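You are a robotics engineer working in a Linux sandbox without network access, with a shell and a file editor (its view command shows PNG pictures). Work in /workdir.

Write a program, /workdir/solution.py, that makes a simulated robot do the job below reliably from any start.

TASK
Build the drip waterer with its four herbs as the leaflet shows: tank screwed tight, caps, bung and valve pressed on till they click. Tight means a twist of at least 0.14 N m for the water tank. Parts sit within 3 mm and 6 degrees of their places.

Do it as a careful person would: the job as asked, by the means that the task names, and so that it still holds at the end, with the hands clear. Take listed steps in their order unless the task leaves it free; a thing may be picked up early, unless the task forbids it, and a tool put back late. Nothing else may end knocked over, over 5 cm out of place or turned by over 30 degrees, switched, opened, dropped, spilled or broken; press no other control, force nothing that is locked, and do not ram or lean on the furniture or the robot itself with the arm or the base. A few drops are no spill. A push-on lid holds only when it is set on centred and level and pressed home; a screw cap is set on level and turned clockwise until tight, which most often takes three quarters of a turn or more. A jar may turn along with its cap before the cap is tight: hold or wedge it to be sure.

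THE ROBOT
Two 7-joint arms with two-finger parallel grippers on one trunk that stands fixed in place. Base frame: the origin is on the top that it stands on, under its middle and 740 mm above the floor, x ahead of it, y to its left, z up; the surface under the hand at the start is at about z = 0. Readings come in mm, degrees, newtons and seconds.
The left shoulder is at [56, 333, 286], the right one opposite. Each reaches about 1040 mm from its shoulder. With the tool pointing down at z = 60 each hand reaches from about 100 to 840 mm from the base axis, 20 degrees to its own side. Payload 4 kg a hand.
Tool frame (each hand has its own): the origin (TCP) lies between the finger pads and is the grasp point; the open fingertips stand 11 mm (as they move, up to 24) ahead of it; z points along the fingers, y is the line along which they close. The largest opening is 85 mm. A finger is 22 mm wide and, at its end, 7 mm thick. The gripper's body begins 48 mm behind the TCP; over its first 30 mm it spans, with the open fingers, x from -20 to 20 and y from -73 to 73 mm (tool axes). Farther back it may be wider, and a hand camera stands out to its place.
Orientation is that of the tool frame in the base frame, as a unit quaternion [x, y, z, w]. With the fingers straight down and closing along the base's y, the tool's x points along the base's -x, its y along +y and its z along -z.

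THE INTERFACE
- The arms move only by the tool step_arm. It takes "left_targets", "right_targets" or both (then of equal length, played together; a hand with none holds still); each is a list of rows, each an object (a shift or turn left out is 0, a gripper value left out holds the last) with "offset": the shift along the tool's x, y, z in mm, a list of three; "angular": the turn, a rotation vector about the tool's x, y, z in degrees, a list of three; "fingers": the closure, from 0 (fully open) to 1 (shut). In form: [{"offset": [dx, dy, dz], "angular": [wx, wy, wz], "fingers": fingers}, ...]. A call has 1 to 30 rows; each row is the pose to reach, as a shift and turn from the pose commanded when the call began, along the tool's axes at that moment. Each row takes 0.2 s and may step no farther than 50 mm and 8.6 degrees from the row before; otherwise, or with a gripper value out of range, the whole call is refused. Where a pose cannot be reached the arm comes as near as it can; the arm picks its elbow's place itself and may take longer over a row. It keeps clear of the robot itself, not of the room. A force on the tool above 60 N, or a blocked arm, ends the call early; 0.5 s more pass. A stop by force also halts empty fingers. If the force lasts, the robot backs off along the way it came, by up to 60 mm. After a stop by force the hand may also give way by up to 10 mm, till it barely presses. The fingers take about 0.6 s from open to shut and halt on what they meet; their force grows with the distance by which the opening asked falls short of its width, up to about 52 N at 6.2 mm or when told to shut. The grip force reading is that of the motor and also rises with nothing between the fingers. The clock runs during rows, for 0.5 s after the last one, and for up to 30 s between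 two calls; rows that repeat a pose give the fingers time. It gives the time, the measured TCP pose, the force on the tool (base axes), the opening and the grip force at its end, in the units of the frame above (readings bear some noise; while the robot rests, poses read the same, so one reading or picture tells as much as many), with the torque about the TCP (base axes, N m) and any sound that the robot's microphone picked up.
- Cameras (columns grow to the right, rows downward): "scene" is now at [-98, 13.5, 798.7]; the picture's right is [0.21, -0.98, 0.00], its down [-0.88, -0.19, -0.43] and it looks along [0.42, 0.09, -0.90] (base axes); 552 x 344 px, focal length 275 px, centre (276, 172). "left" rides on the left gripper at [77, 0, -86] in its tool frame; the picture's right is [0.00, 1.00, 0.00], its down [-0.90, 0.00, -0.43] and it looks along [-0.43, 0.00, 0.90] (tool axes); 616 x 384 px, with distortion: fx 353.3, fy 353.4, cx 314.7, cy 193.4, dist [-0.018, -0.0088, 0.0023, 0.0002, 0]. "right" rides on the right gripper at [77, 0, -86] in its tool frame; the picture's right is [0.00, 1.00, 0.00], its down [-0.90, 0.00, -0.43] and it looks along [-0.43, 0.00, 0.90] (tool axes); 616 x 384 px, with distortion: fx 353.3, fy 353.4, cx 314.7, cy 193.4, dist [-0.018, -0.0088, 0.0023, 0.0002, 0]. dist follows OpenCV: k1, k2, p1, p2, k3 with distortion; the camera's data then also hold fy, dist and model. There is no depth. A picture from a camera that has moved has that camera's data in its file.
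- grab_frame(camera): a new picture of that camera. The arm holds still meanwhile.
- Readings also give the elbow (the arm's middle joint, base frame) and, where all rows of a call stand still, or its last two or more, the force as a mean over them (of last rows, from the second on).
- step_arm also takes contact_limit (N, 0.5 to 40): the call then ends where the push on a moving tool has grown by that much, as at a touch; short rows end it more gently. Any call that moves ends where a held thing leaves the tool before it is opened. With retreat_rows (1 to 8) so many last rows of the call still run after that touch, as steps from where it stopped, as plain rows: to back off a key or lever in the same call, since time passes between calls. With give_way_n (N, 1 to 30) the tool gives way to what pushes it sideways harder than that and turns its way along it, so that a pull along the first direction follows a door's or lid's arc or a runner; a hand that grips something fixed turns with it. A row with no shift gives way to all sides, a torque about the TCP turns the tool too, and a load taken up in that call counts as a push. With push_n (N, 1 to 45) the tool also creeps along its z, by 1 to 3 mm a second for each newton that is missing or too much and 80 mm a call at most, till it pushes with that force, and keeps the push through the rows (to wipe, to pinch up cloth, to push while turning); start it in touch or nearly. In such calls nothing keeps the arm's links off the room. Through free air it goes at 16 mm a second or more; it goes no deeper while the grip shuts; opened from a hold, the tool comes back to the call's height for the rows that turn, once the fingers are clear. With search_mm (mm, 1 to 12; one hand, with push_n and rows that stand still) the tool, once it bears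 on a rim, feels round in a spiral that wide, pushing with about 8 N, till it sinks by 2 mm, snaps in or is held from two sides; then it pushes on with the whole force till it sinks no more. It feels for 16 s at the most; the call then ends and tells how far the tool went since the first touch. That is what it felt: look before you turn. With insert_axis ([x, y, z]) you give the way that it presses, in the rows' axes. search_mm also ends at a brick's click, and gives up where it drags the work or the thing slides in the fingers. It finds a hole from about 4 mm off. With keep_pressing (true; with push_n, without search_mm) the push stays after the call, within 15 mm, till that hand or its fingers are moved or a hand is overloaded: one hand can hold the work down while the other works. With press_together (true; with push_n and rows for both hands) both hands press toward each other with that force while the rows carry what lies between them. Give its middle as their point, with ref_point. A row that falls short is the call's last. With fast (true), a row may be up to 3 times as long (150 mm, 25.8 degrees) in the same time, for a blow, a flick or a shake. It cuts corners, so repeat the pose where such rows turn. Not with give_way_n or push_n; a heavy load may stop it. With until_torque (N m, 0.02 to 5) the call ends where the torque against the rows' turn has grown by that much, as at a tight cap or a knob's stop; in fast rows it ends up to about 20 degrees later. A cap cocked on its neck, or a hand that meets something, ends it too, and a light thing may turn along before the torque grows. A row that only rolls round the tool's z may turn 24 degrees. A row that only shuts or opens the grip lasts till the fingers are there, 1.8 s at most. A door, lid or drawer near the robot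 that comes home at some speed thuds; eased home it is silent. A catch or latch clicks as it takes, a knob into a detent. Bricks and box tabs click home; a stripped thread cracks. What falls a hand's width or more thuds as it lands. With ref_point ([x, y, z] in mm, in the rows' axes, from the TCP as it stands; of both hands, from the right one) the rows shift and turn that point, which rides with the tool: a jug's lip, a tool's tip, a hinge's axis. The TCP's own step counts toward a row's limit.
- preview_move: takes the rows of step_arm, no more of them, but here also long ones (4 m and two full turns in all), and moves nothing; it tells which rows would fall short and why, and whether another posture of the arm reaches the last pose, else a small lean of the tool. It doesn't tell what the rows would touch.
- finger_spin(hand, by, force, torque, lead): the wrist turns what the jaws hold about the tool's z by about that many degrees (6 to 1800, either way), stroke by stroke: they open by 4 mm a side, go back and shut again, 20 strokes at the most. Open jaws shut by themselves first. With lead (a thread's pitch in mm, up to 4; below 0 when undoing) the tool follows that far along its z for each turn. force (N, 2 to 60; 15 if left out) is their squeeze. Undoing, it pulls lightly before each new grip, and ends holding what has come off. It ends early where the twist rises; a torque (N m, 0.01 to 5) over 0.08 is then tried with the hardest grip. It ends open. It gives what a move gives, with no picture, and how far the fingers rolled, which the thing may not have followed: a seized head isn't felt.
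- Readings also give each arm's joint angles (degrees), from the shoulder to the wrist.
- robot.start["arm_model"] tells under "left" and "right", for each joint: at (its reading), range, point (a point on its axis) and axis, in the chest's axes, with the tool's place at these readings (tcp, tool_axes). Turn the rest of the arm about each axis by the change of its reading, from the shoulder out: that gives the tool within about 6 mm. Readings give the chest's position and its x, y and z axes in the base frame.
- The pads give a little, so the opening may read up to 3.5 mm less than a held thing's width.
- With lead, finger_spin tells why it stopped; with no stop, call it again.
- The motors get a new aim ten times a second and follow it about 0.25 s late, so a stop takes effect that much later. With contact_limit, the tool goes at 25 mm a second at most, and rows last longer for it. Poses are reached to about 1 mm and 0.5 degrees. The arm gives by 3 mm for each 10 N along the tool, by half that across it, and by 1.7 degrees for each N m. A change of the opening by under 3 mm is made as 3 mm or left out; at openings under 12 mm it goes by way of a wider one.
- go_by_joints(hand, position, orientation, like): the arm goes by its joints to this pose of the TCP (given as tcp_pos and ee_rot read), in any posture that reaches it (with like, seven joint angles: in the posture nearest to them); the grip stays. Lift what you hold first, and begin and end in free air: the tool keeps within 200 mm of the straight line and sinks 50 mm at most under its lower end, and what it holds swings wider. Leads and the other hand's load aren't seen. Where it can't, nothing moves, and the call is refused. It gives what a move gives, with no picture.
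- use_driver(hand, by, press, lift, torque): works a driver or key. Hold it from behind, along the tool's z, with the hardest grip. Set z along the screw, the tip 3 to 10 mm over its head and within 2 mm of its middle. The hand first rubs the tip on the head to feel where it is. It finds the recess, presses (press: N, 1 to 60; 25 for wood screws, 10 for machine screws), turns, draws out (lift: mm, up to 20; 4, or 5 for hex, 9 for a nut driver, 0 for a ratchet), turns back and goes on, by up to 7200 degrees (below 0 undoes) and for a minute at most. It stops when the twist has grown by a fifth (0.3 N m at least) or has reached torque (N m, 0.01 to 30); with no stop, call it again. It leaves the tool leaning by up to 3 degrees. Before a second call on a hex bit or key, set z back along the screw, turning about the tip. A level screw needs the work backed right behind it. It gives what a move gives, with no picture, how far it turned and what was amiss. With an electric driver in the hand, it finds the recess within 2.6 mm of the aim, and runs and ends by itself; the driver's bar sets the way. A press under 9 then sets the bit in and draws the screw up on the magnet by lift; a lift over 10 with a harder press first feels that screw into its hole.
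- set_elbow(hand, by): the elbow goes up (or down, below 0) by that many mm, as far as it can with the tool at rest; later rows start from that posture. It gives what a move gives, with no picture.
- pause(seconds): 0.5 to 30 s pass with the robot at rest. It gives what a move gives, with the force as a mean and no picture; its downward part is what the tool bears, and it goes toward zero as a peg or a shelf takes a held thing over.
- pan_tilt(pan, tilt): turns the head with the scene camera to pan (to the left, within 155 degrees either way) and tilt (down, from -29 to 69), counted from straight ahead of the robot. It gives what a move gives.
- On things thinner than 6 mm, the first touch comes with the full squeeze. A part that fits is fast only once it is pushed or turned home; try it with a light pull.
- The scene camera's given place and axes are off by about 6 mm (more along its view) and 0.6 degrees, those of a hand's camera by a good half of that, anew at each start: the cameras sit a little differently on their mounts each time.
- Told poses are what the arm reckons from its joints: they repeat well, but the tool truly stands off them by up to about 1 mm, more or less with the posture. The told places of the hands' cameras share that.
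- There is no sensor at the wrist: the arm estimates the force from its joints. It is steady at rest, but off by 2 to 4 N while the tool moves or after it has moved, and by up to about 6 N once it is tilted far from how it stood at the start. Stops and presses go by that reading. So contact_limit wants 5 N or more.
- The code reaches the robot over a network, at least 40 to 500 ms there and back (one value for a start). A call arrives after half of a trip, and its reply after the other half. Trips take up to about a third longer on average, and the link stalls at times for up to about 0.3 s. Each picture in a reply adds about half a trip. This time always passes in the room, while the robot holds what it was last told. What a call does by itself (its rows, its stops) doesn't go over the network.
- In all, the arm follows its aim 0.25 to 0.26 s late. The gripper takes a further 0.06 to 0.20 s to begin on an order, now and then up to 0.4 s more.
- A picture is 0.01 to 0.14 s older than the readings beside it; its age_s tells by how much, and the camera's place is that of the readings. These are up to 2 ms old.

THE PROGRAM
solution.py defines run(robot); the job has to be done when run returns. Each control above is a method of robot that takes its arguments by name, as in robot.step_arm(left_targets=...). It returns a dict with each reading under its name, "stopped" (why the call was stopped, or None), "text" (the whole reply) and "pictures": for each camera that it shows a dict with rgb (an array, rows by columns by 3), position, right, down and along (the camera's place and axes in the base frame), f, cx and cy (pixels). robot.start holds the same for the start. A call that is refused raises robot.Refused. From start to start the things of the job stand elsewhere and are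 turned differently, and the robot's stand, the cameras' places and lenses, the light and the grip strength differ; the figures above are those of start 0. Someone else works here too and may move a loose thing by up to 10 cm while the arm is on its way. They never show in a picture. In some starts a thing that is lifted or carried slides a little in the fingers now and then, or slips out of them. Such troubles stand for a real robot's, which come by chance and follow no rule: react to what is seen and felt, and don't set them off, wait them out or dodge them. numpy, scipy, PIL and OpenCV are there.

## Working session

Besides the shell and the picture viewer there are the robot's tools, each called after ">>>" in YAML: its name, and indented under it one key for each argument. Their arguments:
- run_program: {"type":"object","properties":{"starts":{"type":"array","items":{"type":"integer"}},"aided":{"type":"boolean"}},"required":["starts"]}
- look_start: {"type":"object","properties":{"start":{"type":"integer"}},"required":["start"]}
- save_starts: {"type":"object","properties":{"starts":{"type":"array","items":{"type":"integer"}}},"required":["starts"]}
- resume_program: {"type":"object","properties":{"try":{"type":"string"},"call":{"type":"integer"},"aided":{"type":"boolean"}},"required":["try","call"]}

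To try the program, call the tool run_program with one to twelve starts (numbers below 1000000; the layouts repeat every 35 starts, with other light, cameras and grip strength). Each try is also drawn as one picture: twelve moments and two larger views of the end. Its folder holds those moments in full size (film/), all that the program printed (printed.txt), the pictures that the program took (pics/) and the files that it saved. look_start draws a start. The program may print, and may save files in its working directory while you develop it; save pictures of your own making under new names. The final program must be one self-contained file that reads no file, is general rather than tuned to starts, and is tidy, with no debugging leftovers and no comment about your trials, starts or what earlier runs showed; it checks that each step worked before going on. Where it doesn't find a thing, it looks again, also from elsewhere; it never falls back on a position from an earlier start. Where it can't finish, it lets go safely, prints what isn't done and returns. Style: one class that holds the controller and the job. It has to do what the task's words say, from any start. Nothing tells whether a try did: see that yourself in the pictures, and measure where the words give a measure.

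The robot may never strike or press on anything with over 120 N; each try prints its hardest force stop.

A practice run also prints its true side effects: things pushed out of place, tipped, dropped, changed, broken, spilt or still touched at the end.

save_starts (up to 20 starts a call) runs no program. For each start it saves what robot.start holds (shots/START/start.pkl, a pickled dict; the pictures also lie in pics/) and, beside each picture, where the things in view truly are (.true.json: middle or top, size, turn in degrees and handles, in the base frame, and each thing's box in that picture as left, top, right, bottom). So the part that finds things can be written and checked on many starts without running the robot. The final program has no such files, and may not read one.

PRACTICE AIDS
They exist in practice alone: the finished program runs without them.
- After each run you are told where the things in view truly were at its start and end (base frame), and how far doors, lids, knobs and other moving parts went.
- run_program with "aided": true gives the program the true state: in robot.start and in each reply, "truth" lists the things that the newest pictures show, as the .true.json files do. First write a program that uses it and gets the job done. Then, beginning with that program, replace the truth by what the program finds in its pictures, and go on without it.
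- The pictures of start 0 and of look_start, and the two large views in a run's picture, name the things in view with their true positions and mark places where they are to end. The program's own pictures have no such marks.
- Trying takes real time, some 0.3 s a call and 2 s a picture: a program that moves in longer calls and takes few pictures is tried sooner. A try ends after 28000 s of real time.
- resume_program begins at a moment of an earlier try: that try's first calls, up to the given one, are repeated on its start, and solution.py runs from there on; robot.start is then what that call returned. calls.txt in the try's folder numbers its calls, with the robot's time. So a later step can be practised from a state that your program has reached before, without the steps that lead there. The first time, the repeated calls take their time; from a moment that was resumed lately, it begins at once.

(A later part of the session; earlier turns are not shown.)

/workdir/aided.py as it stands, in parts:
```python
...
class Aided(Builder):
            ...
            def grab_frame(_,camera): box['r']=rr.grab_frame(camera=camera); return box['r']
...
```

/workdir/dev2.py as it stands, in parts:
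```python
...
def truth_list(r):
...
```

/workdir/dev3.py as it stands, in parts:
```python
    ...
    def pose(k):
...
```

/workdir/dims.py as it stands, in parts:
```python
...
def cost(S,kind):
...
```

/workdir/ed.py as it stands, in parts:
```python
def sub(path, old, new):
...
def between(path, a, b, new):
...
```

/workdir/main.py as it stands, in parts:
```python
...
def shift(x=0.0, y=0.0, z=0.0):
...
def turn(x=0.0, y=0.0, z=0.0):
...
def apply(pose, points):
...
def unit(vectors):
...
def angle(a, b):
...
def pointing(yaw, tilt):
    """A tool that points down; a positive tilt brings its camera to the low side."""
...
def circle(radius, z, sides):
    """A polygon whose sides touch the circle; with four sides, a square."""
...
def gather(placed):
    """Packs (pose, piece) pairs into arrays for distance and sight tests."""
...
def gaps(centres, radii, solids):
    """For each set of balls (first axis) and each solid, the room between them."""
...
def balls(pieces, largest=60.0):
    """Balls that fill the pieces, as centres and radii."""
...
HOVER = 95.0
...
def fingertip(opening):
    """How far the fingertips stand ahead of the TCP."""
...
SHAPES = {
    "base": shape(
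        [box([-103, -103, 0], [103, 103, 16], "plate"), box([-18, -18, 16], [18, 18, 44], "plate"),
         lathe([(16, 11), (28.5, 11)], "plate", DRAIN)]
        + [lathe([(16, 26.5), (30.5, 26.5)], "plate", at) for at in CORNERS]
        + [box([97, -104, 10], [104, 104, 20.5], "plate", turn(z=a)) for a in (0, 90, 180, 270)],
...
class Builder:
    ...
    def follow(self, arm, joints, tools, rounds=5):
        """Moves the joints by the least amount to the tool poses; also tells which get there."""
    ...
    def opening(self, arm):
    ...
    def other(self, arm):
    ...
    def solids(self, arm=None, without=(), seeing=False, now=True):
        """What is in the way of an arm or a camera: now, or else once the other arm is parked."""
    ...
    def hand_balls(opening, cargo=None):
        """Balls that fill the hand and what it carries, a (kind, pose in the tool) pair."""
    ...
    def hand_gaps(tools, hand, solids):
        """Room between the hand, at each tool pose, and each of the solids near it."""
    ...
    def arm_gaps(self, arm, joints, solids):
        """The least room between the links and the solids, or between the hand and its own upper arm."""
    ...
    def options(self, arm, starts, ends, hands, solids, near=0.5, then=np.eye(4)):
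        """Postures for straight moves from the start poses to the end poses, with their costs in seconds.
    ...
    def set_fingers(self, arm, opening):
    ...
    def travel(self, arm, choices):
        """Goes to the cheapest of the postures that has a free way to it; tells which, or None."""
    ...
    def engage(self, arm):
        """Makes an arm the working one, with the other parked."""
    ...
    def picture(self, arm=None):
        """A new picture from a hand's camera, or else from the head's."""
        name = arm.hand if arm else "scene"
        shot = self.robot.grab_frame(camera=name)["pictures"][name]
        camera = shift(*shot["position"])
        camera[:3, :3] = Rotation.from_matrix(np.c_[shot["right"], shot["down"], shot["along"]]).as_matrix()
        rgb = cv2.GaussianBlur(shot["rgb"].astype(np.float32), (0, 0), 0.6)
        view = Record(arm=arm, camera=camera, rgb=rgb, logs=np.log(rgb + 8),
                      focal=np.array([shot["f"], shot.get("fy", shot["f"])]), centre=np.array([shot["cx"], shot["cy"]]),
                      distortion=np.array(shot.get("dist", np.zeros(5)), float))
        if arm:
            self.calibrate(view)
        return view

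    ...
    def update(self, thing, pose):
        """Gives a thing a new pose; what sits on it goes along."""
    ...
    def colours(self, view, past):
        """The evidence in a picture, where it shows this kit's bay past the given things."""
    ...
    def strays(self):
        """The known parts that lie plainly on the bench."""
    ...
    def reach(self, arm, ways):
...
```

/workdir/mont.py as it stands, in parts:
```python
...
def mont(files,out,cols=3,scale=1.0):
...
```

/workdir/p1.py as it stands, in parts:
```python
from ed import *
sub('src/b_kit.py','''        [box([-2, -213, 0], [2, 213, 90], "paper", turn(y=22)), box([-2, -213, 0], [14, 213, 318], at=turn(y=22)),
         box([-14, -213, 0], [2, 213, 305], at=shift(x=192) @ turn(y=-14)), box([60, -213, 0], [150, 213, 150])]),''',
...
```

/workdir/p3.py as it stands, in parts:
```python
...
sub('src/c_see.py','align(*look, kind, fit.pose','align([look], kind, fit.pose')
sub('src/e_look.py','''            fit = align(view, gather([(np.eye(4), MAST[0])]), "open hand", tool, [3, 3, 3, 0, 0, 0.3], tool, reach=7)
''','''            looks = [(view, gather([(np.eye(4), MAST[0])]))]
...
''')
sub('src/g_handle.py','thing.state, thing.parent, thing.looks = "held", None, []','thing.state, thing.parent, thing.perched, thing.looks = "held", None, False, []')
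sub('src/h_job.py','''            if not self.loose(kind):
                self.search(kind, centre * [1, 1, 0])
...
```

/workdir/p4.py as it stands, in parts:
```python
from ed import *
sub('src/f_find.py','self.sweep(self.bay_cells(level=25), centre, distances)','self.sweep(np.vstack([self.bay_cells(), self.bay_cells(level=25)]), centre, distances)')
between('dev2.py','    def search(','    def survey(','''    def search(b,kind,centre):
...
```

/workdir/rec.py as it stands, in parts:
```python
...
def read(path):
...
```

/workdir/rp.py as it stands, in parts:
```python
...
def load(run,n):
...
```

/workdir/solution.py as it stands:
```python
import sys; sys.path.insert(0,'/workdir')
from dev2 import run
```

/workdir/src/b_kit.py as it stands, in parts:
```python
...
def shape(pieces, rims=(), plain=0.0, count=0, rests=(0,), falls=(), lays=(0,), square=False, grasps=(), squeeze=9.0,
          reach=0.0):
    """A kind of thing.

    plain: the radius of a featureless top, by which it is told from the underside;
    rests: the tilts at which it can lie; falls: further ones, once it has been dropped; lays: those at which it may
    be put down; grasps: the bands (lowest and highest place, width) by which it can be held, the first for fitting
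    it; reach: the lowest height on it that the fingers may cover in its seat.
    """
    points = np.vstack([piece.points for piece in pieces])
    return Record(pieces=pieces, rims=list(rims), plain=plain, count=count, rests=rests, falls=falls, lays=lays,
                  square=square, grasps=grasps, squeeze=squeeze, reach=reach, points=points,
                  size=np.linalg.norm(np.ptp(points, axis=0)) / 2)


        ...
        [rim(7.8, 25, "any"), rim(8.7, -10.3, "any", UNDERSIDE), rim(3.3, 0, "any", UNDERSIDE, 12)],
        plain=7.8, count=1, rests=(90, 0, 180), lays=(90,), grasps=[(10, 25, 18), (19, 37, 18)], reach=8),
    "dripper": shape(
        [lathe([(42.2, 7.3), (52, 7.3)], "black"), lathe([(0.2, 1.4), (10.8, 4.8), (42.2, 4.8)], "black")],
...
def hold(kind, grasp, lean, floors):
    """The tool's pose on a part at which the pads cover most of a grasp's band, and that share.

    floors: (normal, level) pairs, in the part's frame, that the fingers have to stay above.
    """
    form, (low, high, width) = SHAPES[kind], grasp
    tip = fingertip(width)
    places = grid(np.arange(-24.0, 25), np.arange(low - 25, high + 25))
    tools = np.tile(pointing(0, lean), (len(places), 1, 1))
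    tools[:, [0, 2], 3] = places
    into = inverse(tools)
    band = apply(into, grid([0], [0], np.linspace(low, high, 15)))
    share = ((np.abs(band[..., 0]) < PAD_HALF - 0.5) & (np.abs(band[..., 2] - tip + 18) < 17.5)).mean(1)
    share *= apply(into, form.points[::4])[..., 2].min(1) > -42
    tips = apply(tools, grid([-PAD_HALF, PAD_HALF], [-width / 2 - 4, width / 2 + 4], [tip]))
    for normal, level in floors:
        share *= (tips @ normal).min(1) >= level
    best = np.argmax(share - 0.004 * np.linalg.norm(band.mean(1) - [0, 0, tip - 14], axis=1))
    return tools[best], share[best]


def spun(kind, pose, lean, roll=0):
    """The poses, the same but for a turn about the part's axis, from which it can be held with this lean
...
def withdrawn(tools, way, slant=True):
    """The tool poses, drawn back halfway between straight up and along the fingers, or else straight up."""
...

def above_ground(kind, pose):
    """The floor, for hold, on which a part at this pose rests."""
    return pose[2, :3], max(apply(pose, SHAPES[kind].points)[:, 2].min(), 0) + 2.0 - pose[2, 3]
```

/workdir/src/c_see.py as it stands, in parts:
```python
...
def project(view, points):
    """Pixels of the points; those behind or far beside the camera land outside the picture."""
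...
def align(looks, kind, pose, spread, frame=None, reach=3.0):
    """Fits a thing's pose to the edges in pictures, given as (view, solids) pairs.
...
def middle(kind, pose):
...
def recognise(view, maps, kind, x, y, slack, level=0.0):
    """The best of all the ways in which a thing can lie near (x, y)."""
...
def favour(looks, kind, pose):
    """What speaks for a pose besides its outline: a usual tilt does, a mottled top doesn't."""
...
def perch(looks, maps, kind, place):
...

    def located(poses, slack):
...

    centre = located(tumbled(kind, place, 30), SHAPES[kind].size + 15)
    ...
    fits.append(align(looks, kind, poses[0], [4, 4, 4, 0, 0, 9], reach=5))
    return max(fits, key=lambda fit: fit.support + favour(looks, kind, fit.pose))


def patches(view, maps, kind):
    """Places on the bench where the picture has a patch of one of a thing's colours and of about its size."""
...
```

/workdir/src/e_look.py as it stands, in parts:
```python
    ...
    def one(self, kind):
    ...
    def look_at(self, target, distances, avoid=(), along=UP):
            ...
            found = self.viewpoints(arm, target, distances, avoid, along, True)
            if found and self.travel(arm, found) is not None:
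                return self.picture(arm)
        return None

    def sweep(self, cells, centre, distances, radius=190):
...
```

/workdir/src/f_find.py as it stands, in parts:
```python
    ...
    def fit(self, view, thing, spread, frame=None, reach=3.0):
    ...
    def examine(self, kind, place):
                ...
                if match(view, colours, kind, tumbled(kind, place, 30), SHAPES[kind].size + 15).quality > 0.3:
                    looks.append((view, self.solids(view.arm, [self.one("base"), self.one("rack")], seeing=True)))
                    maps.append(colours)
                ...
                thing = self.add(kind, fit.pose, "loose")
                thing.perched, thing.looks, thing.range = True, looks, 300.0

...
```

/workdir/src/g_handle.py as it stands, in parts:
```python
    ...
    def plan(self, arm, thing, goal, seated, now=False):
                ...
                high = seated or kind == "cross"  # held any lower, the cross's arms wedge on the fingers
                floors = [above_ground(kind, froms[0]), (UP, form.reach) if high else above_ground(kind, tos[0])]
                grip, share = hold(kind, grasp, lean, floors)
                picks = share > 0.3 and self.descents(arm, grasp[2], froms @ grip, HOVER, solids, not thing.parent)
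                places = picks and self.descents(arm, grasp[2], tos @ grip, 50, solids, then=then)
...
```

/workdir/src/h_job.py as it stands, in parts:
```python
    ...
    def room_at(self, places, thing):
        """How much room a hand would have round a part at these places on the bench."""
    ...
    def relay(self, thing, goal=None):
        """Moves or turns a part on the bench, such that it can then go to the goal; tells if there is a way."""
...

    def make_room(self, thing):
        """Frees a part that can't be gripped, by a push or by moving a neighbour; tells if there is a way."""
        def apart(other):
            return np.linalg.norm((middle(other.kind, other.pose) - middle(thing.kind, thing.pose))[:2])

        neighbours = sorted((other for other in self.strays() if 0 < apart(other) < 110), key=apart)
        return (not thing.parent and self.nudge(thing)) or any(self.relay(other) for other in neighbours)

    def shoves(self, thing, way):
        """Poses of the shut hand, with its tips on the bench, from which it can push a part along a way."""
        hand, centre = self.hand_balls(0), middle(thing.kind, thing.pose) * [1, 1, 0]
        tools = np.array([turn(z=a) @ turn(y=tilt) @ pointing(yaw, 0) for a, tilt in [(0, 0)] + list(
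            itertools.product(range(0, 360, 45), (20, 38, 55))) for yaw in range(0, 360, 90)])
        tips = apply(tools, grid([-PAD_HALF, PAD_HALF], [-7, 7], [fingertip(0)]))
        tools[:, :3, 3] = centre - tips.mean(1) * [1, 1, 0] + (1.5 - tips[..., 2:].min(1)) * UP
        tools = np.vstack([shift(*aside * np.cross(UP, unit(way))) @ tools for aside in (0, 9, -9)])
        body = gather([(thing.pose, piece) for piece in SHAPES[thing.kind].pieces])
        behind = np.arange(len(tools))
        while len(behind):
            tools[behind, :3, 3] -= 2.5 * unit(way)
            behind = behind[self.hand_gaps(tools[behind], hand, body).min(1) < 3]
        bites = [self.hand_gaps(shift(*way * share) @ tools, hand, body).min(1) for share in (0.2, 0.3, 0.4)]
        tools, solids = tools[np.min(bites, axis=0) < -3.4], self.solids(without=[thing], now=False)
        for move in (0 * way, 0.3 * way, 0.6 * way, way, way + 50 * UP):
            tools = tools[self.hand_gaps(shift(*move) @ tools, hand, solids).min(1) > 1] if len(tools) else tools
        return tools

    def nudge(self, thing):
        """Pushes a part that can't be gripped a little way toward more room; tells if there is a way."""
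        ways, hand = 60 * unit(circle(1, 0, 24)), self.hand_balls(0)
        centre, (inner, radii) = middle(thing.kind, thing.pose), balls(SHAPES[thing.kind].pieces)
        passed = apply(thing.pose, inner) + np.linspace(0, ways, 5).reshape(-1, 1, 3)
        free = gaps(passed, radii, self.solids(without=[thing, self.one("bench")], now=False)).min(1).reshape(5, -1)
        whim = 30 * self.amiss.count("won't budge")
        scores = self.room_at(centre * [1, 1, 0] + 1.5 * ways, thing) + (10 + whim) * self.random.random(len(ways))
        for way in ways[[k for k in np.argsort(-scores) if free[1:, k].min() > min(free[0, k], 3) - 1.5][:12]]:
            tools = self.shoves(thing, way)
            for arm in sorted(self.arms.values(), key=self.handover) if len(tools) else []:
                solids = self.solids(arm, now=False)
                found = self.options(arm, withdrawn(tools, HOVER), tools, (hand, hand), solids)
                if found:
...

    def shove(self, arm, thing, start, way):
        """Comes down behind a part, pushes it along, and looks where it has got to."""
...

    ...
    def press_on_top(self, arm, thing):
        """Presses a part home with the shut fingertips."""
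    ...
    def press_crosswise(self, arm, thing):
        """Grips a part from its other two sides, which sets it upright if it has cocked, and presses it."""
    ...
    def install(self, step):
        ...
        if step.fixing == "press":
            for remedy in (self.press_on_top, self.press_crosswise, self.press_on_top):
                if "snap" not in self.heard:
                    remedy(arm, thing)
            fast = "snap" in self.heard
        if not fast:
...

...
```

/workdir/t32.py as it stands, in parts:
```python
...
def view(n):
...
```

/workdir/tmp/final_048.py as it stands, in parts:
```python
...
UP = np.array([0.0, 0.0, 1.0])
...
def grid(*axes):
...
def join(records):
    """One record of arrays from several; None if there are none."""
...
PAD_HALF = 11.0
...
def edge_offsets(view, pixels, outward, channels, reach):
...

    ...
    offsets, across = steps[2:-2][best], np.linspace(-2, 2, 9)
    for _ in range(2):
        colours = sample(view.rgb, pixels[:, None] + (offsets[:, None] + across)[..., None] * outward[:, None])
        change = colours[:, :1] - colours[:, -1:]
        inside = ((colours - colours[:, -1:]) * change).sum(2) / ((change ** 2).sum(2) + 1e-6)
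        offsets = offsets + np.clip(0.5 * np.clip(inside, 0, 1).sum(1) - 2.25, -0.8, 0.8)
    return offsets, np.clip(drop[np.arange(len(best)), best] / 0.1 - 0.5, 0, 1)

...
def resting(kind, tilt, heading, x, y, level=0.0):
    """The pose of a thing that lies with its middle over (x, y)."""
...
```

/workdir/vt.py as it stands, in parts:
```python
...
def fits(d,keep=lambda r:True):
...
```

View /workdir/tmp/a.png

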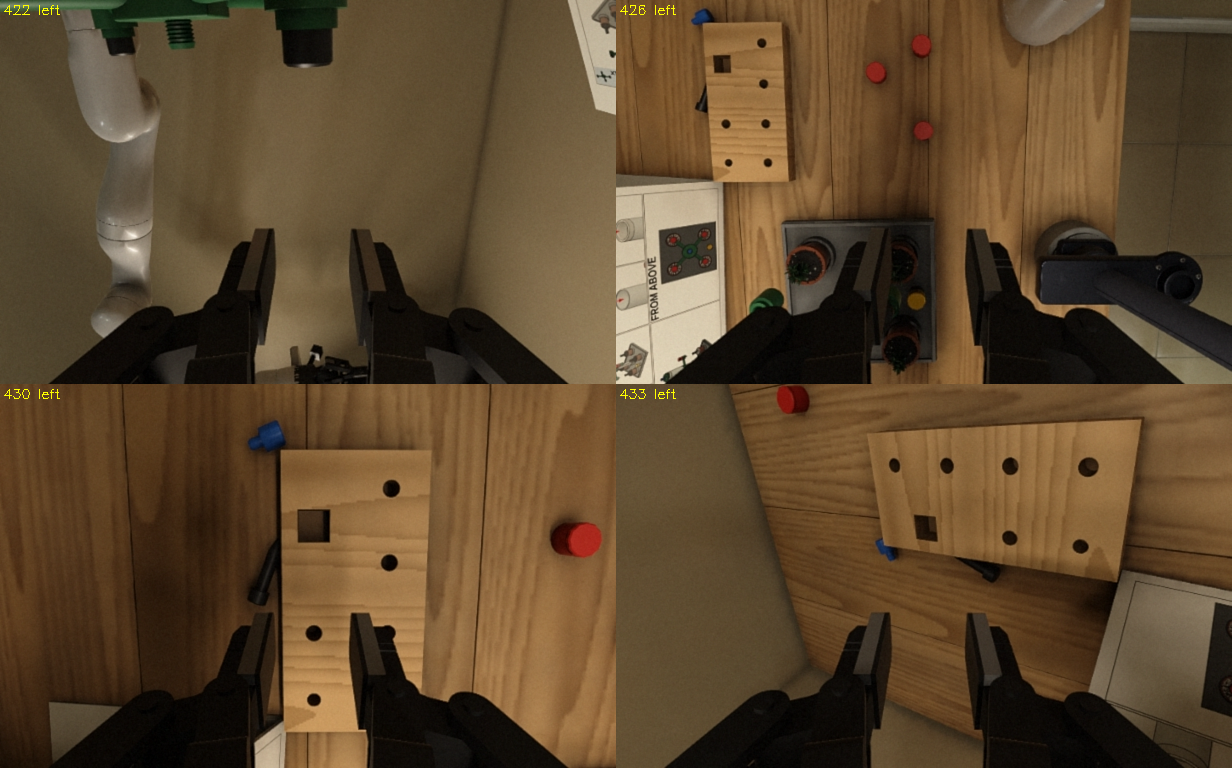

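```bash
cd /workdir; cat > t99.py <<'E'
from rp import *
b=load('049_start82',10); st,L=rec.read('runs/049_start82')
print(b.one('rack').pose[:2,3],b.one('post').pose[:2,3])
arm=b.arms['left']; ims=[]
for n in (426,430,433):
    b.robot.n=n-1
    for k in range(n-1,0,-1):
        if L[k-1][0]!='grab_frame': b.readings.update(L[k-1][2]); break
    v=b.picture(arm); maps=b.colours(v,b.strays())
    print(n,[p.round() for p in patches(v,maps,'dripper')])
    f=recognise(v,maps,'dripper',496,-222,20); print('  ',middle('dripper',f.pose),f.pose[:2,2],f.quality,f.shown)
    g=align([(v,b.solids(arm,seeing=True))],'dripper',f.pose,[3,3,0,0,0,6],reach=4); print('   ',middle('dripper',g.pose),g.pose[:2,2],g.support,g.count)
    u=project(v,np.array([[496,-222,6.]]))[0].astype(int); sl=np.s_[max(u[1]-60,0):u[1]+60,u[0]-60:u[0]+60]
    ims+=[cv2.resize(v.rgb[sl][...,::-1].astype('uint8'),None,fx=3,fy=3),cv2.resize(np.dstack([(maps['black'][sl]*127+127).astype('uint8')]*3),None,fx=3,fy=3)]
mont(ims,'tmp/a.png',4)
E
python3 t99.py; sed -n '/^def evidence/,/^def stencils/p' src/c_see.py
```

```text
[ 436.  -204.5] [295.   52.3]
426 [array([ 492., -324.,    6.])]
   [ 494.  -217.5    6.2] [-0.8 -0.6] -0.16898622 0.07891846
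    [ 494.6 -219.1    6.2] [-0.7 -0.7] 0.75 10
430 [array([ 496., -317.,    6.]), array([ 501., -218.,    6.])]
   [ 500.7 -215.1    6.2] [-0.5 -0.9] 0.09167288 0.5423268
    [ 500.3 -215.9    6.2] [-0.5 -0.9] 0.7 40
433 [array([ 509., -206.,    6.]), array([ 508., -316.,    6.])]
   [ 497.1 -220.8    6.2] [0.4 0.9] 0.108422615 0.31704068
    [ 498.1 -222.6    6.2] [0.3 0.9] 1.0 21
def evidence(view, valid, plate=False):
    """For each colour, how much every pixel speaks for it (1) or against it (-1); 0 where it isn't valid.

    plate: the pixels at which the ground is the grey base instead of wood.
    """
    warmth, tint = np.moveaxis(view.logs @ np.float32([[0.55, 0.83], [0.28, -1.38], [-0.83, 0.55]]), 2, 0)
    light = view.logs[..., 1]
    wood = valid & (warmth > 0.27) & (np.abs(tint) < 0.14)
    if wood.sum() > 2000:
        tint = tint - np.median(tint[wood])
    paleness = np.percentile(np.r_[warmth[valid & (np.abs(tint) < 0.14)], 0.5], 80) - warmth
    wood = (wood & (np.abs(tint) < 0.08)).astype(np.float32)

    def nearby(values, usual):
        for size, weight in ((161, 0.002), (35, 0.03)):
            usual = (cv2.blur(values * wood, (size, size)) + weight * usual) / (cv2.blur(wood, (size, size)) + weight)
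        return usual

    shade, pale = nearby(light, np.median(light)) - light, 1 - warmth / nearby(warmth, 0.5)
    plate = plate & (pale > 0.4)
    if plate.any():
        shade[plate] = np.median(light[plate]) - light[plate]
        pale[plate], paleness[plate] = np.maximum(-shade[plate], 0), 0
    plain = (0.17 - np.abs(tint)) / 0.05
    maps = {"red": [(tint - 0.42) / 0.15], "clay": [(tint - 0.1) / 0.06, (0.55 - tint) / 0.1],
            "yellow": [(warmth - 2.5 * tint - 1.15) / 0.2, (warmth - 0.6) / 0.15], "blue": [(-warmth - 0.17) / 0.12],
            "green": [(-tint - 0.16) / 0.08, (0.6 - warmth) / 0.1, (warmth + 0.55) / 0.1],
            "black": [(shade + 0.6 * pale - 0.55) / 0.2, (shade - 0.1) / 0.15, plain + 1],
            "plate": [(pale - 0.55) / 0.15, plain], "white": [(pale - 0.4) / 0.15, plain, (0.75 - shade) / 0.2],
            "clear": [(pale - 0.3) / 0.25, plain], "paper": [(paleness - 0.29) / 0.06], "hole": [(shade - 0.45) / 0.25]}
    maps = {colour: np.clip(np.min(parts, axis=0), -1, 1) * valid for colour, parts in maps.items()}
    for colour in ("red", "yellow", "blue"):
        maps[colour] = np.maximum(maps[colour], -np.clip((view.rgb.max(2) - 18) / 20, 0, 1))
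    clutter = np.max([maps[colour] for colour in maps if colour != "hole"] + [np.float32(0.3) * ~valid], axis=0)
    return {**maps, "soil": np.maximum(maps["black"], maps["green"]), "metal": maps["white"],
            "clutter": clutter, "valid": np.float32(valid)}


def stencils(view, kind, pose, origin, scale, size):
```

View /workdir/tmp/a.png

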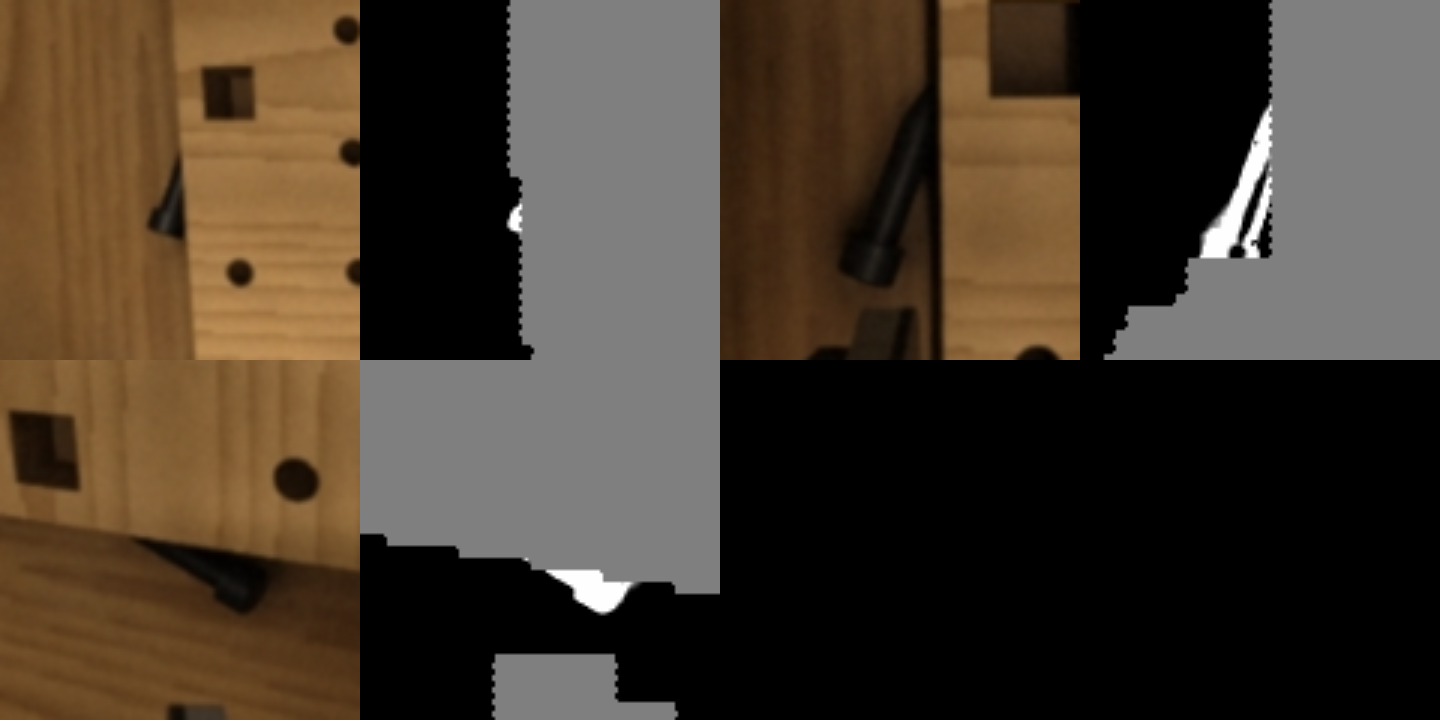

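```bash
cd /workdir; python3 - <<'E'
from ed import *
sub('src/e_look.py','''            if found and self.travel(arm, found) is not None:
                return''','''            if found and self.travel(arm, found) is not None:
                if self.opening(arm) < 80 and not (self.held and self.held.arm is arm):
                    self.set_fingers(arm, 85)
                return''')
sub('src/f_find.py','self.solids(view.arm, [self.one("base"), self.one("rack")], seeing=True)))','self.solids(view.arm, [self.one("base")], seeing=True)))')
sub('src/c_see.py','''    return max(fits, key=lambda fit: fit.support + favour(looks, kind, fit.pose))


def patches''','''    fits = [fit for fit in fits if apply(fit.pose, SHAPES[kind].points)[:, 2].min() > -4]
    for pair in pairs:
        pose = recognise(*pair, kind, *centre[:2], SHAPES[kind].size).pose
        fits.append(align(looks, kind, pose, [4, 4, 0, 0, 0, 9], reach=5))
    return max(fits, key=lambda fit: fit.support + favour(looks, kind, fit.pose))


def patches''')
sub('src/f_find.py','''                thing.perched, thing.looks, thing.range = True, looks, 300.0''','''                thing.perched, thing.looks, thing.range = abs(fit.change[2]) > 1e-3, looks, 300.0''')
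E
python3 build.py; sed -n '/^def align/,/^def open_pixels/p' src/c_see.py; cat t88.py
```

```text
def align(looks, kind, pose, spread, frame=None, reach=3.0):
    """Fits a thing's pose to the edges in pictures, given as (view, solids) pairs.

    spread: how far the pose may be off, along and about the axes of frame (by default level
    axes at the thing's middle); reach: how many mm to look for the edges.  The result's
    support is the share of the visible outline that the pictures confirm.
    """
    if frame is None:
        frame = shift(*middle(kind, pose))
    spread, change, local, view = np.array(spread, float), np.zeros(6), inverse(frame) @ pose, looks[0][0]
    free, zoom = np.flatnonzero(spread), view.focal[0] / np.linalg.norm(frame[:3, 3] - view.camera[:3, 3])
    # One more unknown moves all edges outward alike, so that a slightly wrong size isn't read as distance.
    stiffness, reach = np.r_[spread[free], 0.1 + 0.1 * zoom] ** -2, max(2.5, reach * zoom)
    for span in np.r_[np.geomspace(reach, 2, 2 + int(np.log2(reach))), 1.5]:
        poses = [frame @ twist(change + nudge) @ local for nudge in np.r_[np.zeros((1, 6)), 0.01 * np.eye(6)[free]]]
        edges = join(compare(*look, kind, poses, span) for look in looks)
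        if not edges:
            return Record(pose=pose, change=change, count=0, support=0.0)
        left, slopes = edges.errors, np.c_[edges.moves / 0.01, np.ones(len(edges.errors))]
        weight = edges.clear * min(1, 50 * len(looks) / len(left)) / (0.3 + 0.2 * zoom) ** 2
        for scale in np.array([4, 2, 1, 1]) * max(0.6, span / 5):
            weights = weight / (1 + (left / scale) ** 2)
            normal = slopes.T @ (slopes * weights[:, None]) + np.diag(stiffness)
            step = np.linalg.solve(normal, slopes.T @ (edges.errors * weights) - np.r_[change[free], 0] * stiffness)
            left = edges.errors - slopes @ step
        change[free] += step[:-1]
    return Record(pose=frame @ twist(change) @ local, change=change, count=len(left),
                  support=((np.abs(left) < 1.2) & (edges.clear > 0.4)).sum() / max(len(left), 12))


def middle(kind, pose):
    return apply(pose, SHAPES[kind].points.max(0)[None] * UP / 2)[0]


def resting(kind, tilt, heading, x, y, level=0.0):
    """The pose of a thing that lies with its middle over (x, y)."""
    pose = turn(z=heading) @ turn(y=tilt)
    pose[:3, 3] = (np.array([x, y, 0.0]) - middle(kind, pose)) * [1, 1, 0]
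    return shift(z=level - apply(pose, SHAPES[kind].points)[:, 2].min()) @ pose


def open_pixels(view, solids, bench=None):
from rp import *
import glob,time
ims=[]
for f in sorted(glob.glob('tmp/perch/'+(sys.argv[1] if len(sys.argv)>1 else '')+'*.pkl')):
    kind,place,L,M,T=pickle.load(open(f,'rb')); M=[{k:np.float32(v) for k,v in m.items()} for m in M]
    q=[round(float(match(v,m,kind,tumbled(kind,place,30),SHAPES[kind].size+15).quality),2) for (v,_),m in zip(L,M)]
    if len(L)<2: print(f[10:-4],kind,q,T and T['centre']); continue
    t0=time.time(); fit=perch(L[:2],M[:2],kind,place); c=middle(kind,fit.pose); tilt=angle(fit.pose[:3,2],UP); e=T and np.linalg.norm(c-T['centre'])
    print(f[10:-4],kind,q,'sup %.2f'%fit.support,'ang %.0f'%angle(*[v.camera[:3,3]-c for v,_ in L[:2]]),T and (c-T['centre']).round(),round(tilt),T and T['tilt'],'%.1fs'%(time.time()-t0))
    if not T or e>3.5 or abs(tilt-T['tilt'])>8: ims+=[label(draw(v,[(kind,fit.pose)],s,size=(240,200),pad=20),f[19:-4]) for v,s in L[:2]]
if ims: mont(ims[:30],'tmp/a.png',6)
```

```bash
cd /workdir; cat > e1.py <<'E'
"""replays recorded calls with the truth of lid and valve after each"""
import rec,numpy as np
from dev2 import truth_list
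def state(robot,hand='right'):
    T=truth_list(robot.grab_frame(camera=hand)); return [(t['name'][-5:],[round(x) for x in t['centre']],t['tilt']) for t in T if t['name'] in('air valve','tank lid','tank strainer')]
def run(robot,path,lo,hi):
    st,L=rec.read('/workdir/runs/'+path)
    for n in range(lo,hi):
        name,k,_=L[n]
        if name=='grab_frame': continue
        r=getattr(robot,name)(**k); print(n+1,k.get('push_n'),r.get('heard') or '',r['right_tcp_pos'],np.round(r['right_wrist_force']),state(robot))
E
printf "import sys; sys.path.insert(0,'/workdir')\nimport e1\ndef run(robot): e1.run(robot,'049_start111',523,544)\n" > solution.py
```

```text
(no output)
```

>>> resume_program:
  try: "049_start111"
  call: 523
  aided: true

```text
start 111: the program ran to its end; ended at 1084 s after 40 calls; force stops 0; side effects: none; picture: runs/050_start111/film.png
truly, at the start (base frame, mm): waterer base middle [274.0, -312.0, 22.0], turned 0.0 degrees; square post middle [462.0, -655.0, 79.0], turned -90.0 degrees; pipe cross middle [197.0, -88.0, 21.0], turned 88.0 degrees; potted herb middle [168.0, -490.0, 42.0], turned -36.0 degrees; dripper middle [171.0, -695.0, 6.0], turned 106.0 degrees; potted herb middle [185.0, -600.0, 42.0], turned -90.0 degrees; potted herb middle [45.0, -670.0, 42.0], turned 132.0 degrees; dripper middle [332.0, -550.0, 6.0], turned -116.0 degrees; potted herb middle [296.0, -662.0, 42.0], turned 49.0 degrees; dripper middle [378.0, -813.0, 6.0], turned 20.0 degrees; tank strainer middle [516.0, -70.0, 16.0], turned -37.0 degrees; tank lid middle [438.0, -248.0, 15.0], turned -148.0 degrees; dripper cap middle [596.0, -664.0, 10.0], turned -165.0 degrees; dripper cap middle [327.0, -795.0, 10.0], turned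 -52.0 degrees; dripper cap middle [274.0, -475.0, 10.0], turned -165.0 degrees; dripper cap middle [243.0, -546.0, 10.0], turned -62.0 degrees
truly, at the end (base frame, mm): waterer base middle [274.0, -312.0, 22.0], turned 0.0 degrees; square post middle [274.0, -312.0, 91.0], turned 0.0 degrees; pipe cross middle [274.0, -312.0, 169.0], turned 91.0 degrees; potted herb middle [217.0, -369.0, 58.0], turned -22.0 degrees; potted herb middle [332.0, -254.0, 58.0], turned -60.0 degrees; potted herb middle [333.0, -369.0, 58.0], turned -127.0 degrees; potted herb middle [217.0, -253.0, 58.0], turned 153.0 degrees; tank strainer middle [275.0, -311.0, 276.0], turned -52.0 degrees; tank lid middle [276.0, -311.0, 299.0], turned -147.0 degrees; dripper cap middle [333.0, -369.0, 189.0], turned 58.0 degrees; dripper cap middle [332.0, -253.0, 189.0], turned -120.0 degrees; dripper cap middle [217.0, -370.0, 189.0], turned 31.0 degrees; water tank middle [274.0, -312.0, 228.0], turned -120.0 degrees; air valve middle [276.0, -311.0, 317.0], turned -90.0 degrees; drain bung middle [274.0, -390.0, 31.0], turned -94.0 degrees; waterer leaflet middle [593.0, -350.0, 133.0], turned -90.0 degrees
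, 0), ('k lid', [276, -311, 299], 0), ('valve', [276, -311, 322], 1)]
527 12  [276.0, -330.2, 338.4] [ 2. -1. 10.] [('ainer', [275, -311, 275], 0), ('k lid', [276, -311, 299], 0), ('valve', [276, -311, 322], 1)]
528 20  [275.6, -331.0, 337.1] [ 2. -1. 19.] [('ainer', [275, -310, 275], 0), ('k lid', [276, -311, 299], 0), ('valve', [276, -311, 321], 2)]
529 27  [275.5, -330.3, 334.2] [ 2. -2. 26.] [('ainer', [275, -310, 275], 0), ('k lid', [275, -310, 299], 0), ('valve', [276, -311, 318], 2)]
530 34  [275.5, -330.4, 333.7] [ 2. -1. 32.] [('ainer', [275, -310, 275], 0), ('k lid', [275, -310, 299], 0), ('valve', [275, -311, 318], 2)]
531 40  [275.5, -330.0, 333.5] [ 1. -1. 38.] [('ainer', [275, -310, 275], 0), ('k lid', [276, -310, 299], 0), ('valve', [276, -310, 318], 2)]
532 45  [275.4, -330.9, 333.3] [ 1. -1. 44.] [('ainer', [275, -310, 275], 0), ('k lid', [275, -310, 298], 0), ('valve', [275, -311, 317], 3)]
533 6  [274.9, -330.4, 334.6] [ 1. -1.  7.] [('ainer', [274, -311, 276], 0), ('k lid', [275, -311, 299], 0), ('valve', [275, -311, 318], 1)]
534 None  [275.0, -330.4, 334.8] [ 2. -1. -1.] [('ainer', [275, -311, 276], 0), ('k lid', [276, -311, 299], 0), ('valve', [276, -312, 318], 2)]
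535 None  [275.4, -329.8, 393.2] [ 1. -1. -1.] [('ainer', [275, -311, 276], 0), ('k lid', [276, -311, 299], 0), ('valve', [276, -312, 318], 2)]
537 None  [275.4, -324.1, 365.0] [ 2. -2.  0.] [('ainer', [275, -311, 276], 0), ('k lid', [276, -311, 299], 0), ('valve', [276, -312, 318], 2)]
538 None  [275.2, -325.3, 352.1] [ 2. -2.  2.] [('ainer', [275, -311, 276], 0), ('k lid', [276, -311, 299], 0), ('valve', [276, -311, 318], 2)]
539 12  [275.4, -325.3, 351.4] [ 2. -1. 12.] [('ainer', [275, -311, 275], 0), ('k lid', [276, -311, 299], 0), ('valve', [276, -311, 318], 1)]
540 25 snap [274.9, -324.9, 349.7] [ 2. -1. 25.] [('ainer', [275, -312, 275], 0), ('k lid', [276, -312, 299], 0), ('valve', [276, -311, 317], 3)]
541 6  [275.4, -325.0, 350.6] [ 2. -2.  7.] [('ainer', [275, -312, 276], 0), ('k lid', [276, -312, 299], 0), ('valve', [276, -312, 317], 2)]
542 None  [274.9, -330.5, 390.0] [ 2. -1. -0.] [('ainer', [275, -311, 276], 0), ('k lid', [276, -311, 299], 0), ('valve', [276, -311, 317], 2)]
543 None  [333.0, -364.3, 375.1] [ 2. -1. -0.] [('ainer', [275, -311, 276], 0), ('k lid', [276, -311, 299], 0), ('valve', [276, -311, 317], 2)]
544 None  [401.1, -390.0, 405.0] [ 2. -2. -1.] [('ainer', [275, -311, 276], 0), ('k lid', [276, -311, 299], 0), ('valve', [276, -311, 317], 2)]
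```

```bash
cd /workdir; python3 - <<'E'
from ed import *
sub('src/b_kit.py','''          reach=0.0):
    """A kind''','''          reach=0.0, ledge=np.inf):
    """A kind''')
sub('src/b_kit.py','''it; reach: the lowest height on it that the fingers may cover in its seat.''','''it; reach: the lowest height on it that the fingers may cover in its seat, up to ledge mm from its axis.''')
sub('src/b_kit.py','squeeze=squeeze, reach=reach, points=points,','squeeze=squeeze, reach=reach, ledge=ledge, points=points,')
sub('src/b_kit.py','grasps=[(10, 25, 18), (19, 37, 18)], reach=8),','grasps=[(10, 25, 18), (19, 37, 18)],\n        reach=11.5, ledge=7.5),')
sub('src/b_kit.py','''floors: (normal, level) pairs, in the part's frame, that the fingers have to stay above.''','''floors: the planes (normal, level, extent), in the part's frame, that the fingers have to stay above.''')
sub('src/b_kit.py','''    tips = apply(tools, grid([-PAD_HALF, PAD_HALF], [-width / 2 - 4, width / 2 + 4], [tip]))
    for normal, level in floors:
        share *= (tips @ normal).min(1) >= level
''','''    tools, band, share = (values[share >= min(share.max(), 0.3)] for values in (tools, band, share))
    edge = np.linspace(-PAD_HALF, PAD_HALF, 12)
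    pads = apply(tools, grid(edge, [-width / 2 - 4, width / 2 + 4], tip - np.arange(0, 24, 3)))
    for normal, level, extent in floors:
        share *= np.all((pads @ normal >= level) | (np.abs(pads[..., 0]) > extent), 1)
''')
sub('src/b_kit.py','+ 2.0 - pose[2, 3]','+ 2.0 - pose[2, 3], np.inf')
sub('src/g_handle.py','''                floors = [above_ground(kind, froms[0]), (UP, form.reach) if high else above_ground(kind, tos[0])]
                grip, share = hold(kind, grasp, lean, floors)
''','''                floor = (UP, form.reach, form.ledge) if high else above_ground(kind, tos[0])
                grip, share = hold(kind, grasp, lean, [above_ground(kind, froms[0]), floor])
''')
sub('src/h_job.py','''            for remedy in (self.press_on_top, self.press_crosswise, self.press_on_top):
                if "snap" not in self.heard:
                    remedy(arm, thing)
''','''            for _ in range(2):
                if "snap" not in self.heard:
                    self.press_on_top(arm, thing)
                    self.press_crosswise(arm, thing)
''')
E
python3 build.py; cat > t98.py <<'E'
from rp import *
import importlib.util,time
sp=importlib.util.spec_from_file_location('old','tmp/final_048.py'); old=importlib.util.module_from_spec(sp); sp.loader.exec_module(old)
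t=[0,0]
for kind,form in SHAPES.items():
  for tilt in form.rests if form.count else ():
    pose=resting(kind,tilt,0,300,0); out=[]
    for lean in range(-165,181,15):
        fr=spun(kind,pose,lean)
        if len(fr):
            t0=time.time(); g,s=hold(kind,form.grasps[0],lean,[above_ground(kind,fr[0]),(UP,form.reach,form.ledge)]); t1=time.time()
            g0,s0=old.hold(kind,form.grasps[0],lean,[old.above_ground(kind,fr[0]),(UP,old.SHAPES[kind].reach)]); t[0]+=t1-t0; t[1]+=time.time()-t1
            if max(s,s0)>0.3 and np.abs(g-g0).max()>0.01: out.append(f'{lean}:{s0:.2f}>{s:.2f}')
    if out: print(kind,tilt,' '.join(out))
print(t)
E
python3 t98.py; python3 t88.py | cut -c1-120 | awk '{print}' | tail -40
```

```text
cap 90 -165:1.00>1.00 -150:1.00>0.80 -135:0.87>0.67 -120:1.00>0.67 -105:1.00>0.80 105:1.00>0.80 120:1.00>0.67 135:0.87>0.67 150:1.00>0.80 165:1.00>1.00
cap 180 -165:0.87>0.00 -150:0.80>0.00 -135:0.80>0.00 135:0.80>0.00 150:0.80>0.00 165:0.87>0.00 180:0.87>0.00
bung 54 -135:1.00>1.00 -120:1.00>0.80 -105:1.00>0.67 105:1.00>0.67 120:1.00>0.80 135:1.00>1.00
bung 90 -165:1.00>1.00 -150:1.00>0.67 -135:1.00>0.40 -120:1.00>0.47 -105:1.00>0.60 105:1.00>0.60 120:1.00>0.47 135:1.00>0.40 150:1.00>0.67 165:1.00>1.00 180:1.00>1.00
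bung 180 -165:0.80>0.00 165:0.80>0.00 180:0.80>0.00
valve 90 -165:1.00>0.80 -150:0.87>0.33 -135:0.67>0.47 -120:0.80>0.67 -105:1.00>0.73 -90:1.00>0.80 -75:1.00>0.80 -60:0.53>0.00 -45:0.47>0.40 -15:0.73>0.73 0:1.00>0.80 15:0.73>0.73 45:0.47>0.40 60:0.53>0.00 75:1.00>0.80 90:1.00>0.80 105:1.00>0.73 120:0.80>0.67 135:0.67>0.47 150:0.87>0.33 165:1.00>0.80 180:1.00>1.00
valve 0 -90:1.00>1.00 -75:1.00>0.93 -60:1.00>0.73 -45:1.00>0.80 -30:1.00>0.80 -15:1.00>0.80 0:1.00>0.80 15:1.00>0.80 30:1.00>0.80 45:1.00>0.80 60:1.00>0.73 75:1.00>0.93 90:1.00>1.00
valve 180 -165:0.73>0.00 -150:0.73>0.00 -105:0.00>0.33 -90:0.00>0.80 90:0.00>0.73 105:0.00>0.33 150:0.73>0.00 165:0.73>0.00 180:0.73>0.00
dripper 86 180:1.00>1.00
[2.125314235687256, 1.8476128578186035]
039_start65_238 herb [0.76, 0.66, 0.71] sup 0.84 ang 38 [-0. -0.  2.] 0 0 2.8s
039_start65_291 herb [0.52, 0.54] sup 0.91 ang 38 [ 1.  1. -2.] 45 41 2.5s
039_start65_333 herb [0.57, 0.84] sup 0.89 ang 37 [-0.  0.  1.] 109 110 2.5s
039_start65_497 post [-0.11, -0.13] sup 0.36 ang 33 None 90 None 1.3s
039_start65_508 post [0.84, 0.25, 0.36] sup 0.78 ang 41 [ 1. -4. 14.] 92 90 1.7s
039_start65_81 bung [0.73, 0.68, 0.77] sup 0.90 ang 40 [ 2.  0. -2.] 5 4 1.8s
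039_start86_180 herb [0.81, 0.53] sup 0.88 ang 38 [0. 1. 1.] 0 0 2.8s
039_start86_218 herb [0.82, 0.58, 0.64] sup 0.95 ang 38 [-0.  1.  1.] 3 0 2.6s
039_start86_291 herb [0.59, 0.47] sup 0.94 ang 34 [ 0. -0.  1.] 93 90 2.3s
039_start86_429 dripper [0.14, 0.54, 0.29] sup 0.50 ang 35 None 86 None 1.6s
039_start86_451 dripper [0.72] [79.0, -417.0, 6.0]
039_start86_98 bung [0.96, 0.78] sup 0.91 ang 40 [-0.  0.  1.] 4 3 2.1s
039_start93_122 bung [0.9, 0.78] sup 0.99 ang 38 [-1.  0. -1.] 3 0 1.8s
039_start93_210 herb [0.53, 0.43] sup 0.89 ang 35 [-1. -1.  2.] 83 81 2.3s
039_start93_332 herb [0.63, 0.37, 0.47] sup 0.94 ang 35 [-0. -0.  0.] 83 81 2.4s
039_start93_402 herb [0.88, 0.51, 0.5] sup 0.90 ang 38 [-1. -1.  0.] 0 0 2.8s
039_start93_608 post [0.55, 0.35] sup 0.72 ang 41 [1. 2. 1.] 103 90 1.8s
039_start93_669 post [0.3, 0.21, 0.09] sup 0.92 ang 40 [ 0. -0. -0.] 103 77 1.8s
039_start93_697 post [0.29, 0.18, -0.01] sup 0.67 ang 36 [  2.  -2. -11.] 91 77 1.8s
039_start93_795 post [0.41, 0.23, 0.21] sup 0.96 ang 40 [-0. -0. -1.] 77 77 1.8s
039_start93_90 bung [0.91, 0.75, 0.51] sup 0.99 ang 39 [-0. -0. -1.] 5 0 1.9s
```

```bash
cd /workdir; python3 - <<'E'
from ed import *
between('src/c_see.py','    fits = [fit for fit in fits if apply(fit.pose','def patches','''    fits = [Record(**vars(fit), perched=True) for fit in fits if lowest(kind, fit.pose) > -4]
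    for pair in pairs:
        pose = recognise(*pair, kind, *centre[:2], SHAPES[kind].size).pose
        fits.append(Record(**vars(align(looks, kind, pose, [4, 4, 0, 0, 0, 9], reach=5)), perched=False))
    return max(fits, key=lambda fit: fit.support + favour(looks, kind, fit.pose))


''')
sub('src/c_see.py','level - apply(pose, SHAPES[kind].points)[:, 2].min())','level - lowest(kind, pose))')
sub('src/b_kit.py','''def above_ground(kind, pose):''','''def lowest(kind, pose):
    return apply(pose, SHAPES[kind].points)[:, 2].min()


def above_ground(kind, pose):''')
sub('src/b_kit.py','max(apply(pose, SHAPES[kind].points)[:, 2].min(), 0)','max(lowest(kind, pose), 0)')
sub('src/f_find.py','abs(fit.change[2]) > 1e-3','fit.perched')
between('src/h_job.py','    def make_room','    def shove(self','''    def make_room(self, thing):
        """Frees a part that can't be gripped, by a push or by moving a neighbour; tells if there is a way."""
        def apart(other):
            return np.linalg.norm((middle(other.kind, other.pose) - middle(thing.kind, thing.pose))[:2])

        neighbours = sorted((other for other in self.strays() if 0 < apart(other) < 110), key=apart)
        return ((not thing.parent and self.nudge(thing)) or any(self.relay(other) for other in neighbours)
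                or any(self.nudge(other) for other in neighbours))

    def shoves(self, thing, way):
        """Poses of the shut hand, with its tips on the bench, from which it can push a part along a way."""
        hand, centre = self.hand_balls(0), middle(thing.kind, thing.pose) * [1, 1, 0]
        tools = np.array([turn(z=a) @ turn(y=tilt) @ pointing(yaw, 0) for a, tilt in [(0, 0)] + list(
            itertools.product(range(0, 360, 45), (20, 38, 55))) for yaw in range(0, 360, 90)])
        tips = apply(tools, grid([-PAD_HALF, PAD_HALF], [-7, 7], [fingertip(0)]))
        tools[:, :3, 3] = centre - tips.mean(1) * [1, 1, 0] + (1.5 - tips[..., 2:].min(1)) * UP
        tools = np.vstack([shift(*aside * np.cross(UP, unit(way))) @ tools for aside in (0, 6, -6, 12, -12)])
        body = gather([(thing.pose, piece) for piece in SHAPES[thing.kind].pieces])
        behind = np.arange(len(tools))
        while len(behind):
            tools[behind, :3, 3] -= 2.5 * unit(way)
            behind = behind[self.hand_gaps(tools[behind], hand, body).min(1) < 3]
        bites = [self.hand_gaps(shift(*depth * unit(way)) @ tools, hand, body).min(1) for depth in (10, 14, 18)]
        tools = tools[np.min(bites, axis=0) < -3.4]
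        for move in (0 * way, 0.3 * way, 0.6 * way, way, way + 50 * UP):
            solids = self.solids(without=[thing] + self.strays() * bool(move.any()), now=False)
            tools = tools[self.hand_gaps(shift(*move) @ tools, hand, solids).min(1) > 1] if len(tools) else tools
        return tools

    def nudge(self, thing):
        """Pushes a part that can't be gripped a little way toward more room; tells if there is a way."""
        ways, hand = np.vstack([length * unit(circle(1, 0, 24)) for length in (60, 30)]), self.hand_balls(0)
        centre, (inner, radii) = middle(thing.kind, thing.pose), balls(SHAPES[thing.kind].pieces)
        passed = apply(thing.pose, inner) + np.linspace(0, ways, 5).reshape(-1, 1, 3)
        fixtures = self.solids(without=[thing, self.one("bench")] + self.strays(), now=False)
        free = gaps(passed, radii, fixtures).min(1).reshape(5, -1)
        whim = 30 * self.amiss.count("won't budge")
        scores = self.room_at(centre * [1, 1, 0] + 1.5 * ways, thing) + (10 + whim) * self.random.random(len(ways))
        for way in ways[[k for k in np.argsort(-scores) if free[1:, k].min() > min(free[0, k], 3) - 1.5][:24]]:
            tools = self.shoves(thing, way)
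            for arm in sorted(self.arms.values(), key=self.handover) if len(tools) else []:
                solids = self.solids(arm, now=False)
                found = self.options(arm, withdrawn(tools, HOVER), tools, (hand, hand), solids)
                if found:
                    last, good = self.follow(arm, found.joints, shift(*way) @ tools[found.index], 6)
                    found.cost += (angle(tools[:, :3, 2], -UP) / 4 + whim * self.random.random(len(tools)))[found.index]
                    found.cost[~good | (self.arm_gaps(arm, last, solids) < 12)] = np.inf
                if found and np.isfinite(found.cost.min()):
                    self.engage(arm)
                    self.set_fingers(arm, 0)
                    best = self.reach(arm, found)
                    if best is not None:
                        self.shove(arm, thing, tools[found.index[best]], way)
                        return True
        return False

''')
E
python3 build.py; grep -n "^== [7-9]\|^== 10" runs/049_start82/log.txt | head -5; grep -n "nudge\|Trying\|FOUND\|^== " runs/049_start84/log.txt | cut -c1-130
```

```text
93:== 7 dripper call 351 t 625.5 cpu 152
102:== 8 dripper call 370 t 663.0 cpu 157
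111:== 9 dripper call 394 t 705.5 cpu 160
120:== 10 dripper call 422 t 756.2 cpu 163
137:== 10 dripper call 458 t 866.2 cpu 276
4:== 0 bung call 146 t 262.8 cpu 37
22:== 1 herb call 173 t 323.5 cpu 44
31:== 2 herb call 189 t 354.9 cpu 49
41:== 3 herb call 206 t 389.5 cpu 54
51:== 4 herb call 226 t 432.8 cpu 58
61:== 5 post call 256 t 492.9 cpu 62
72:== 6 cross call 276 t 531.3 cpu 63
81:== 7 dripper call 293 t 565.6 cpu 68
91:== 8 dripper call 313 t 606.2 cpu 73
100:== 9 dripper call 334 t 646.7 cpu 77
109:== 10 dripper call 360 t 698.7 cpu 80
111:  nudge dripper left [110.   1.] by [23. 55.] tool [-0.2  0.2 -0.9]
118:Trying again, as the dripper slipped out of the fingers.
120:== 10 dripper call 386 t 766.3 cpu 90
122:  FOUND dripper [ 345.9 -180.3    6.2] 86  true ([347.0, -180.0, 6.0], 85) 388
132:== 11 cap call 408 t 814.9 cpu 95
144:== 12 cap call 429 t 860.2 cpu 100
156:== 13 cap call 451 t 907.6 cpu 104
168:== 14 cap call 473 t 954.0 cpu 108
180:== 15 tank call 496 t 999.6 cpu 112
213:== 16 strainer call 575 t 1247.1 cpu 137
217:Trying again, as the strainer slipped out of the fingers.
219:== 16 strainer call 587 t 1272.5 cpu 139
221:  FOUND strainer [417.5 308.7  15.5] 0  true ([414.0, 308.0, 16.0], 0) 589
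230:== 17 lid call 606 t 1308.7 cpu 144
240:== 18 valve call 624 t 1340.9 cpu 147
245:  nudge valve right [ 498. -198.] by [  8. -59.] tool [-0. -0. -1.]
247:  nudge valve right [ 498. -251.] by [ 23. -55.] tool [-0.3  0.  -0.9]
249:  nudge valve right [ 499. -284.] by [ 23. -55.] tool [-0.3  0.  -0.9]
```

```bash
cd /workdir; printf "import sys; sys.path.insert(0,'/workdir')\nimport dev2\ndef run(robot): dev2.run(robot,resume=('049_start82',10))\n" > solution.py
```

```text
(no output)
```

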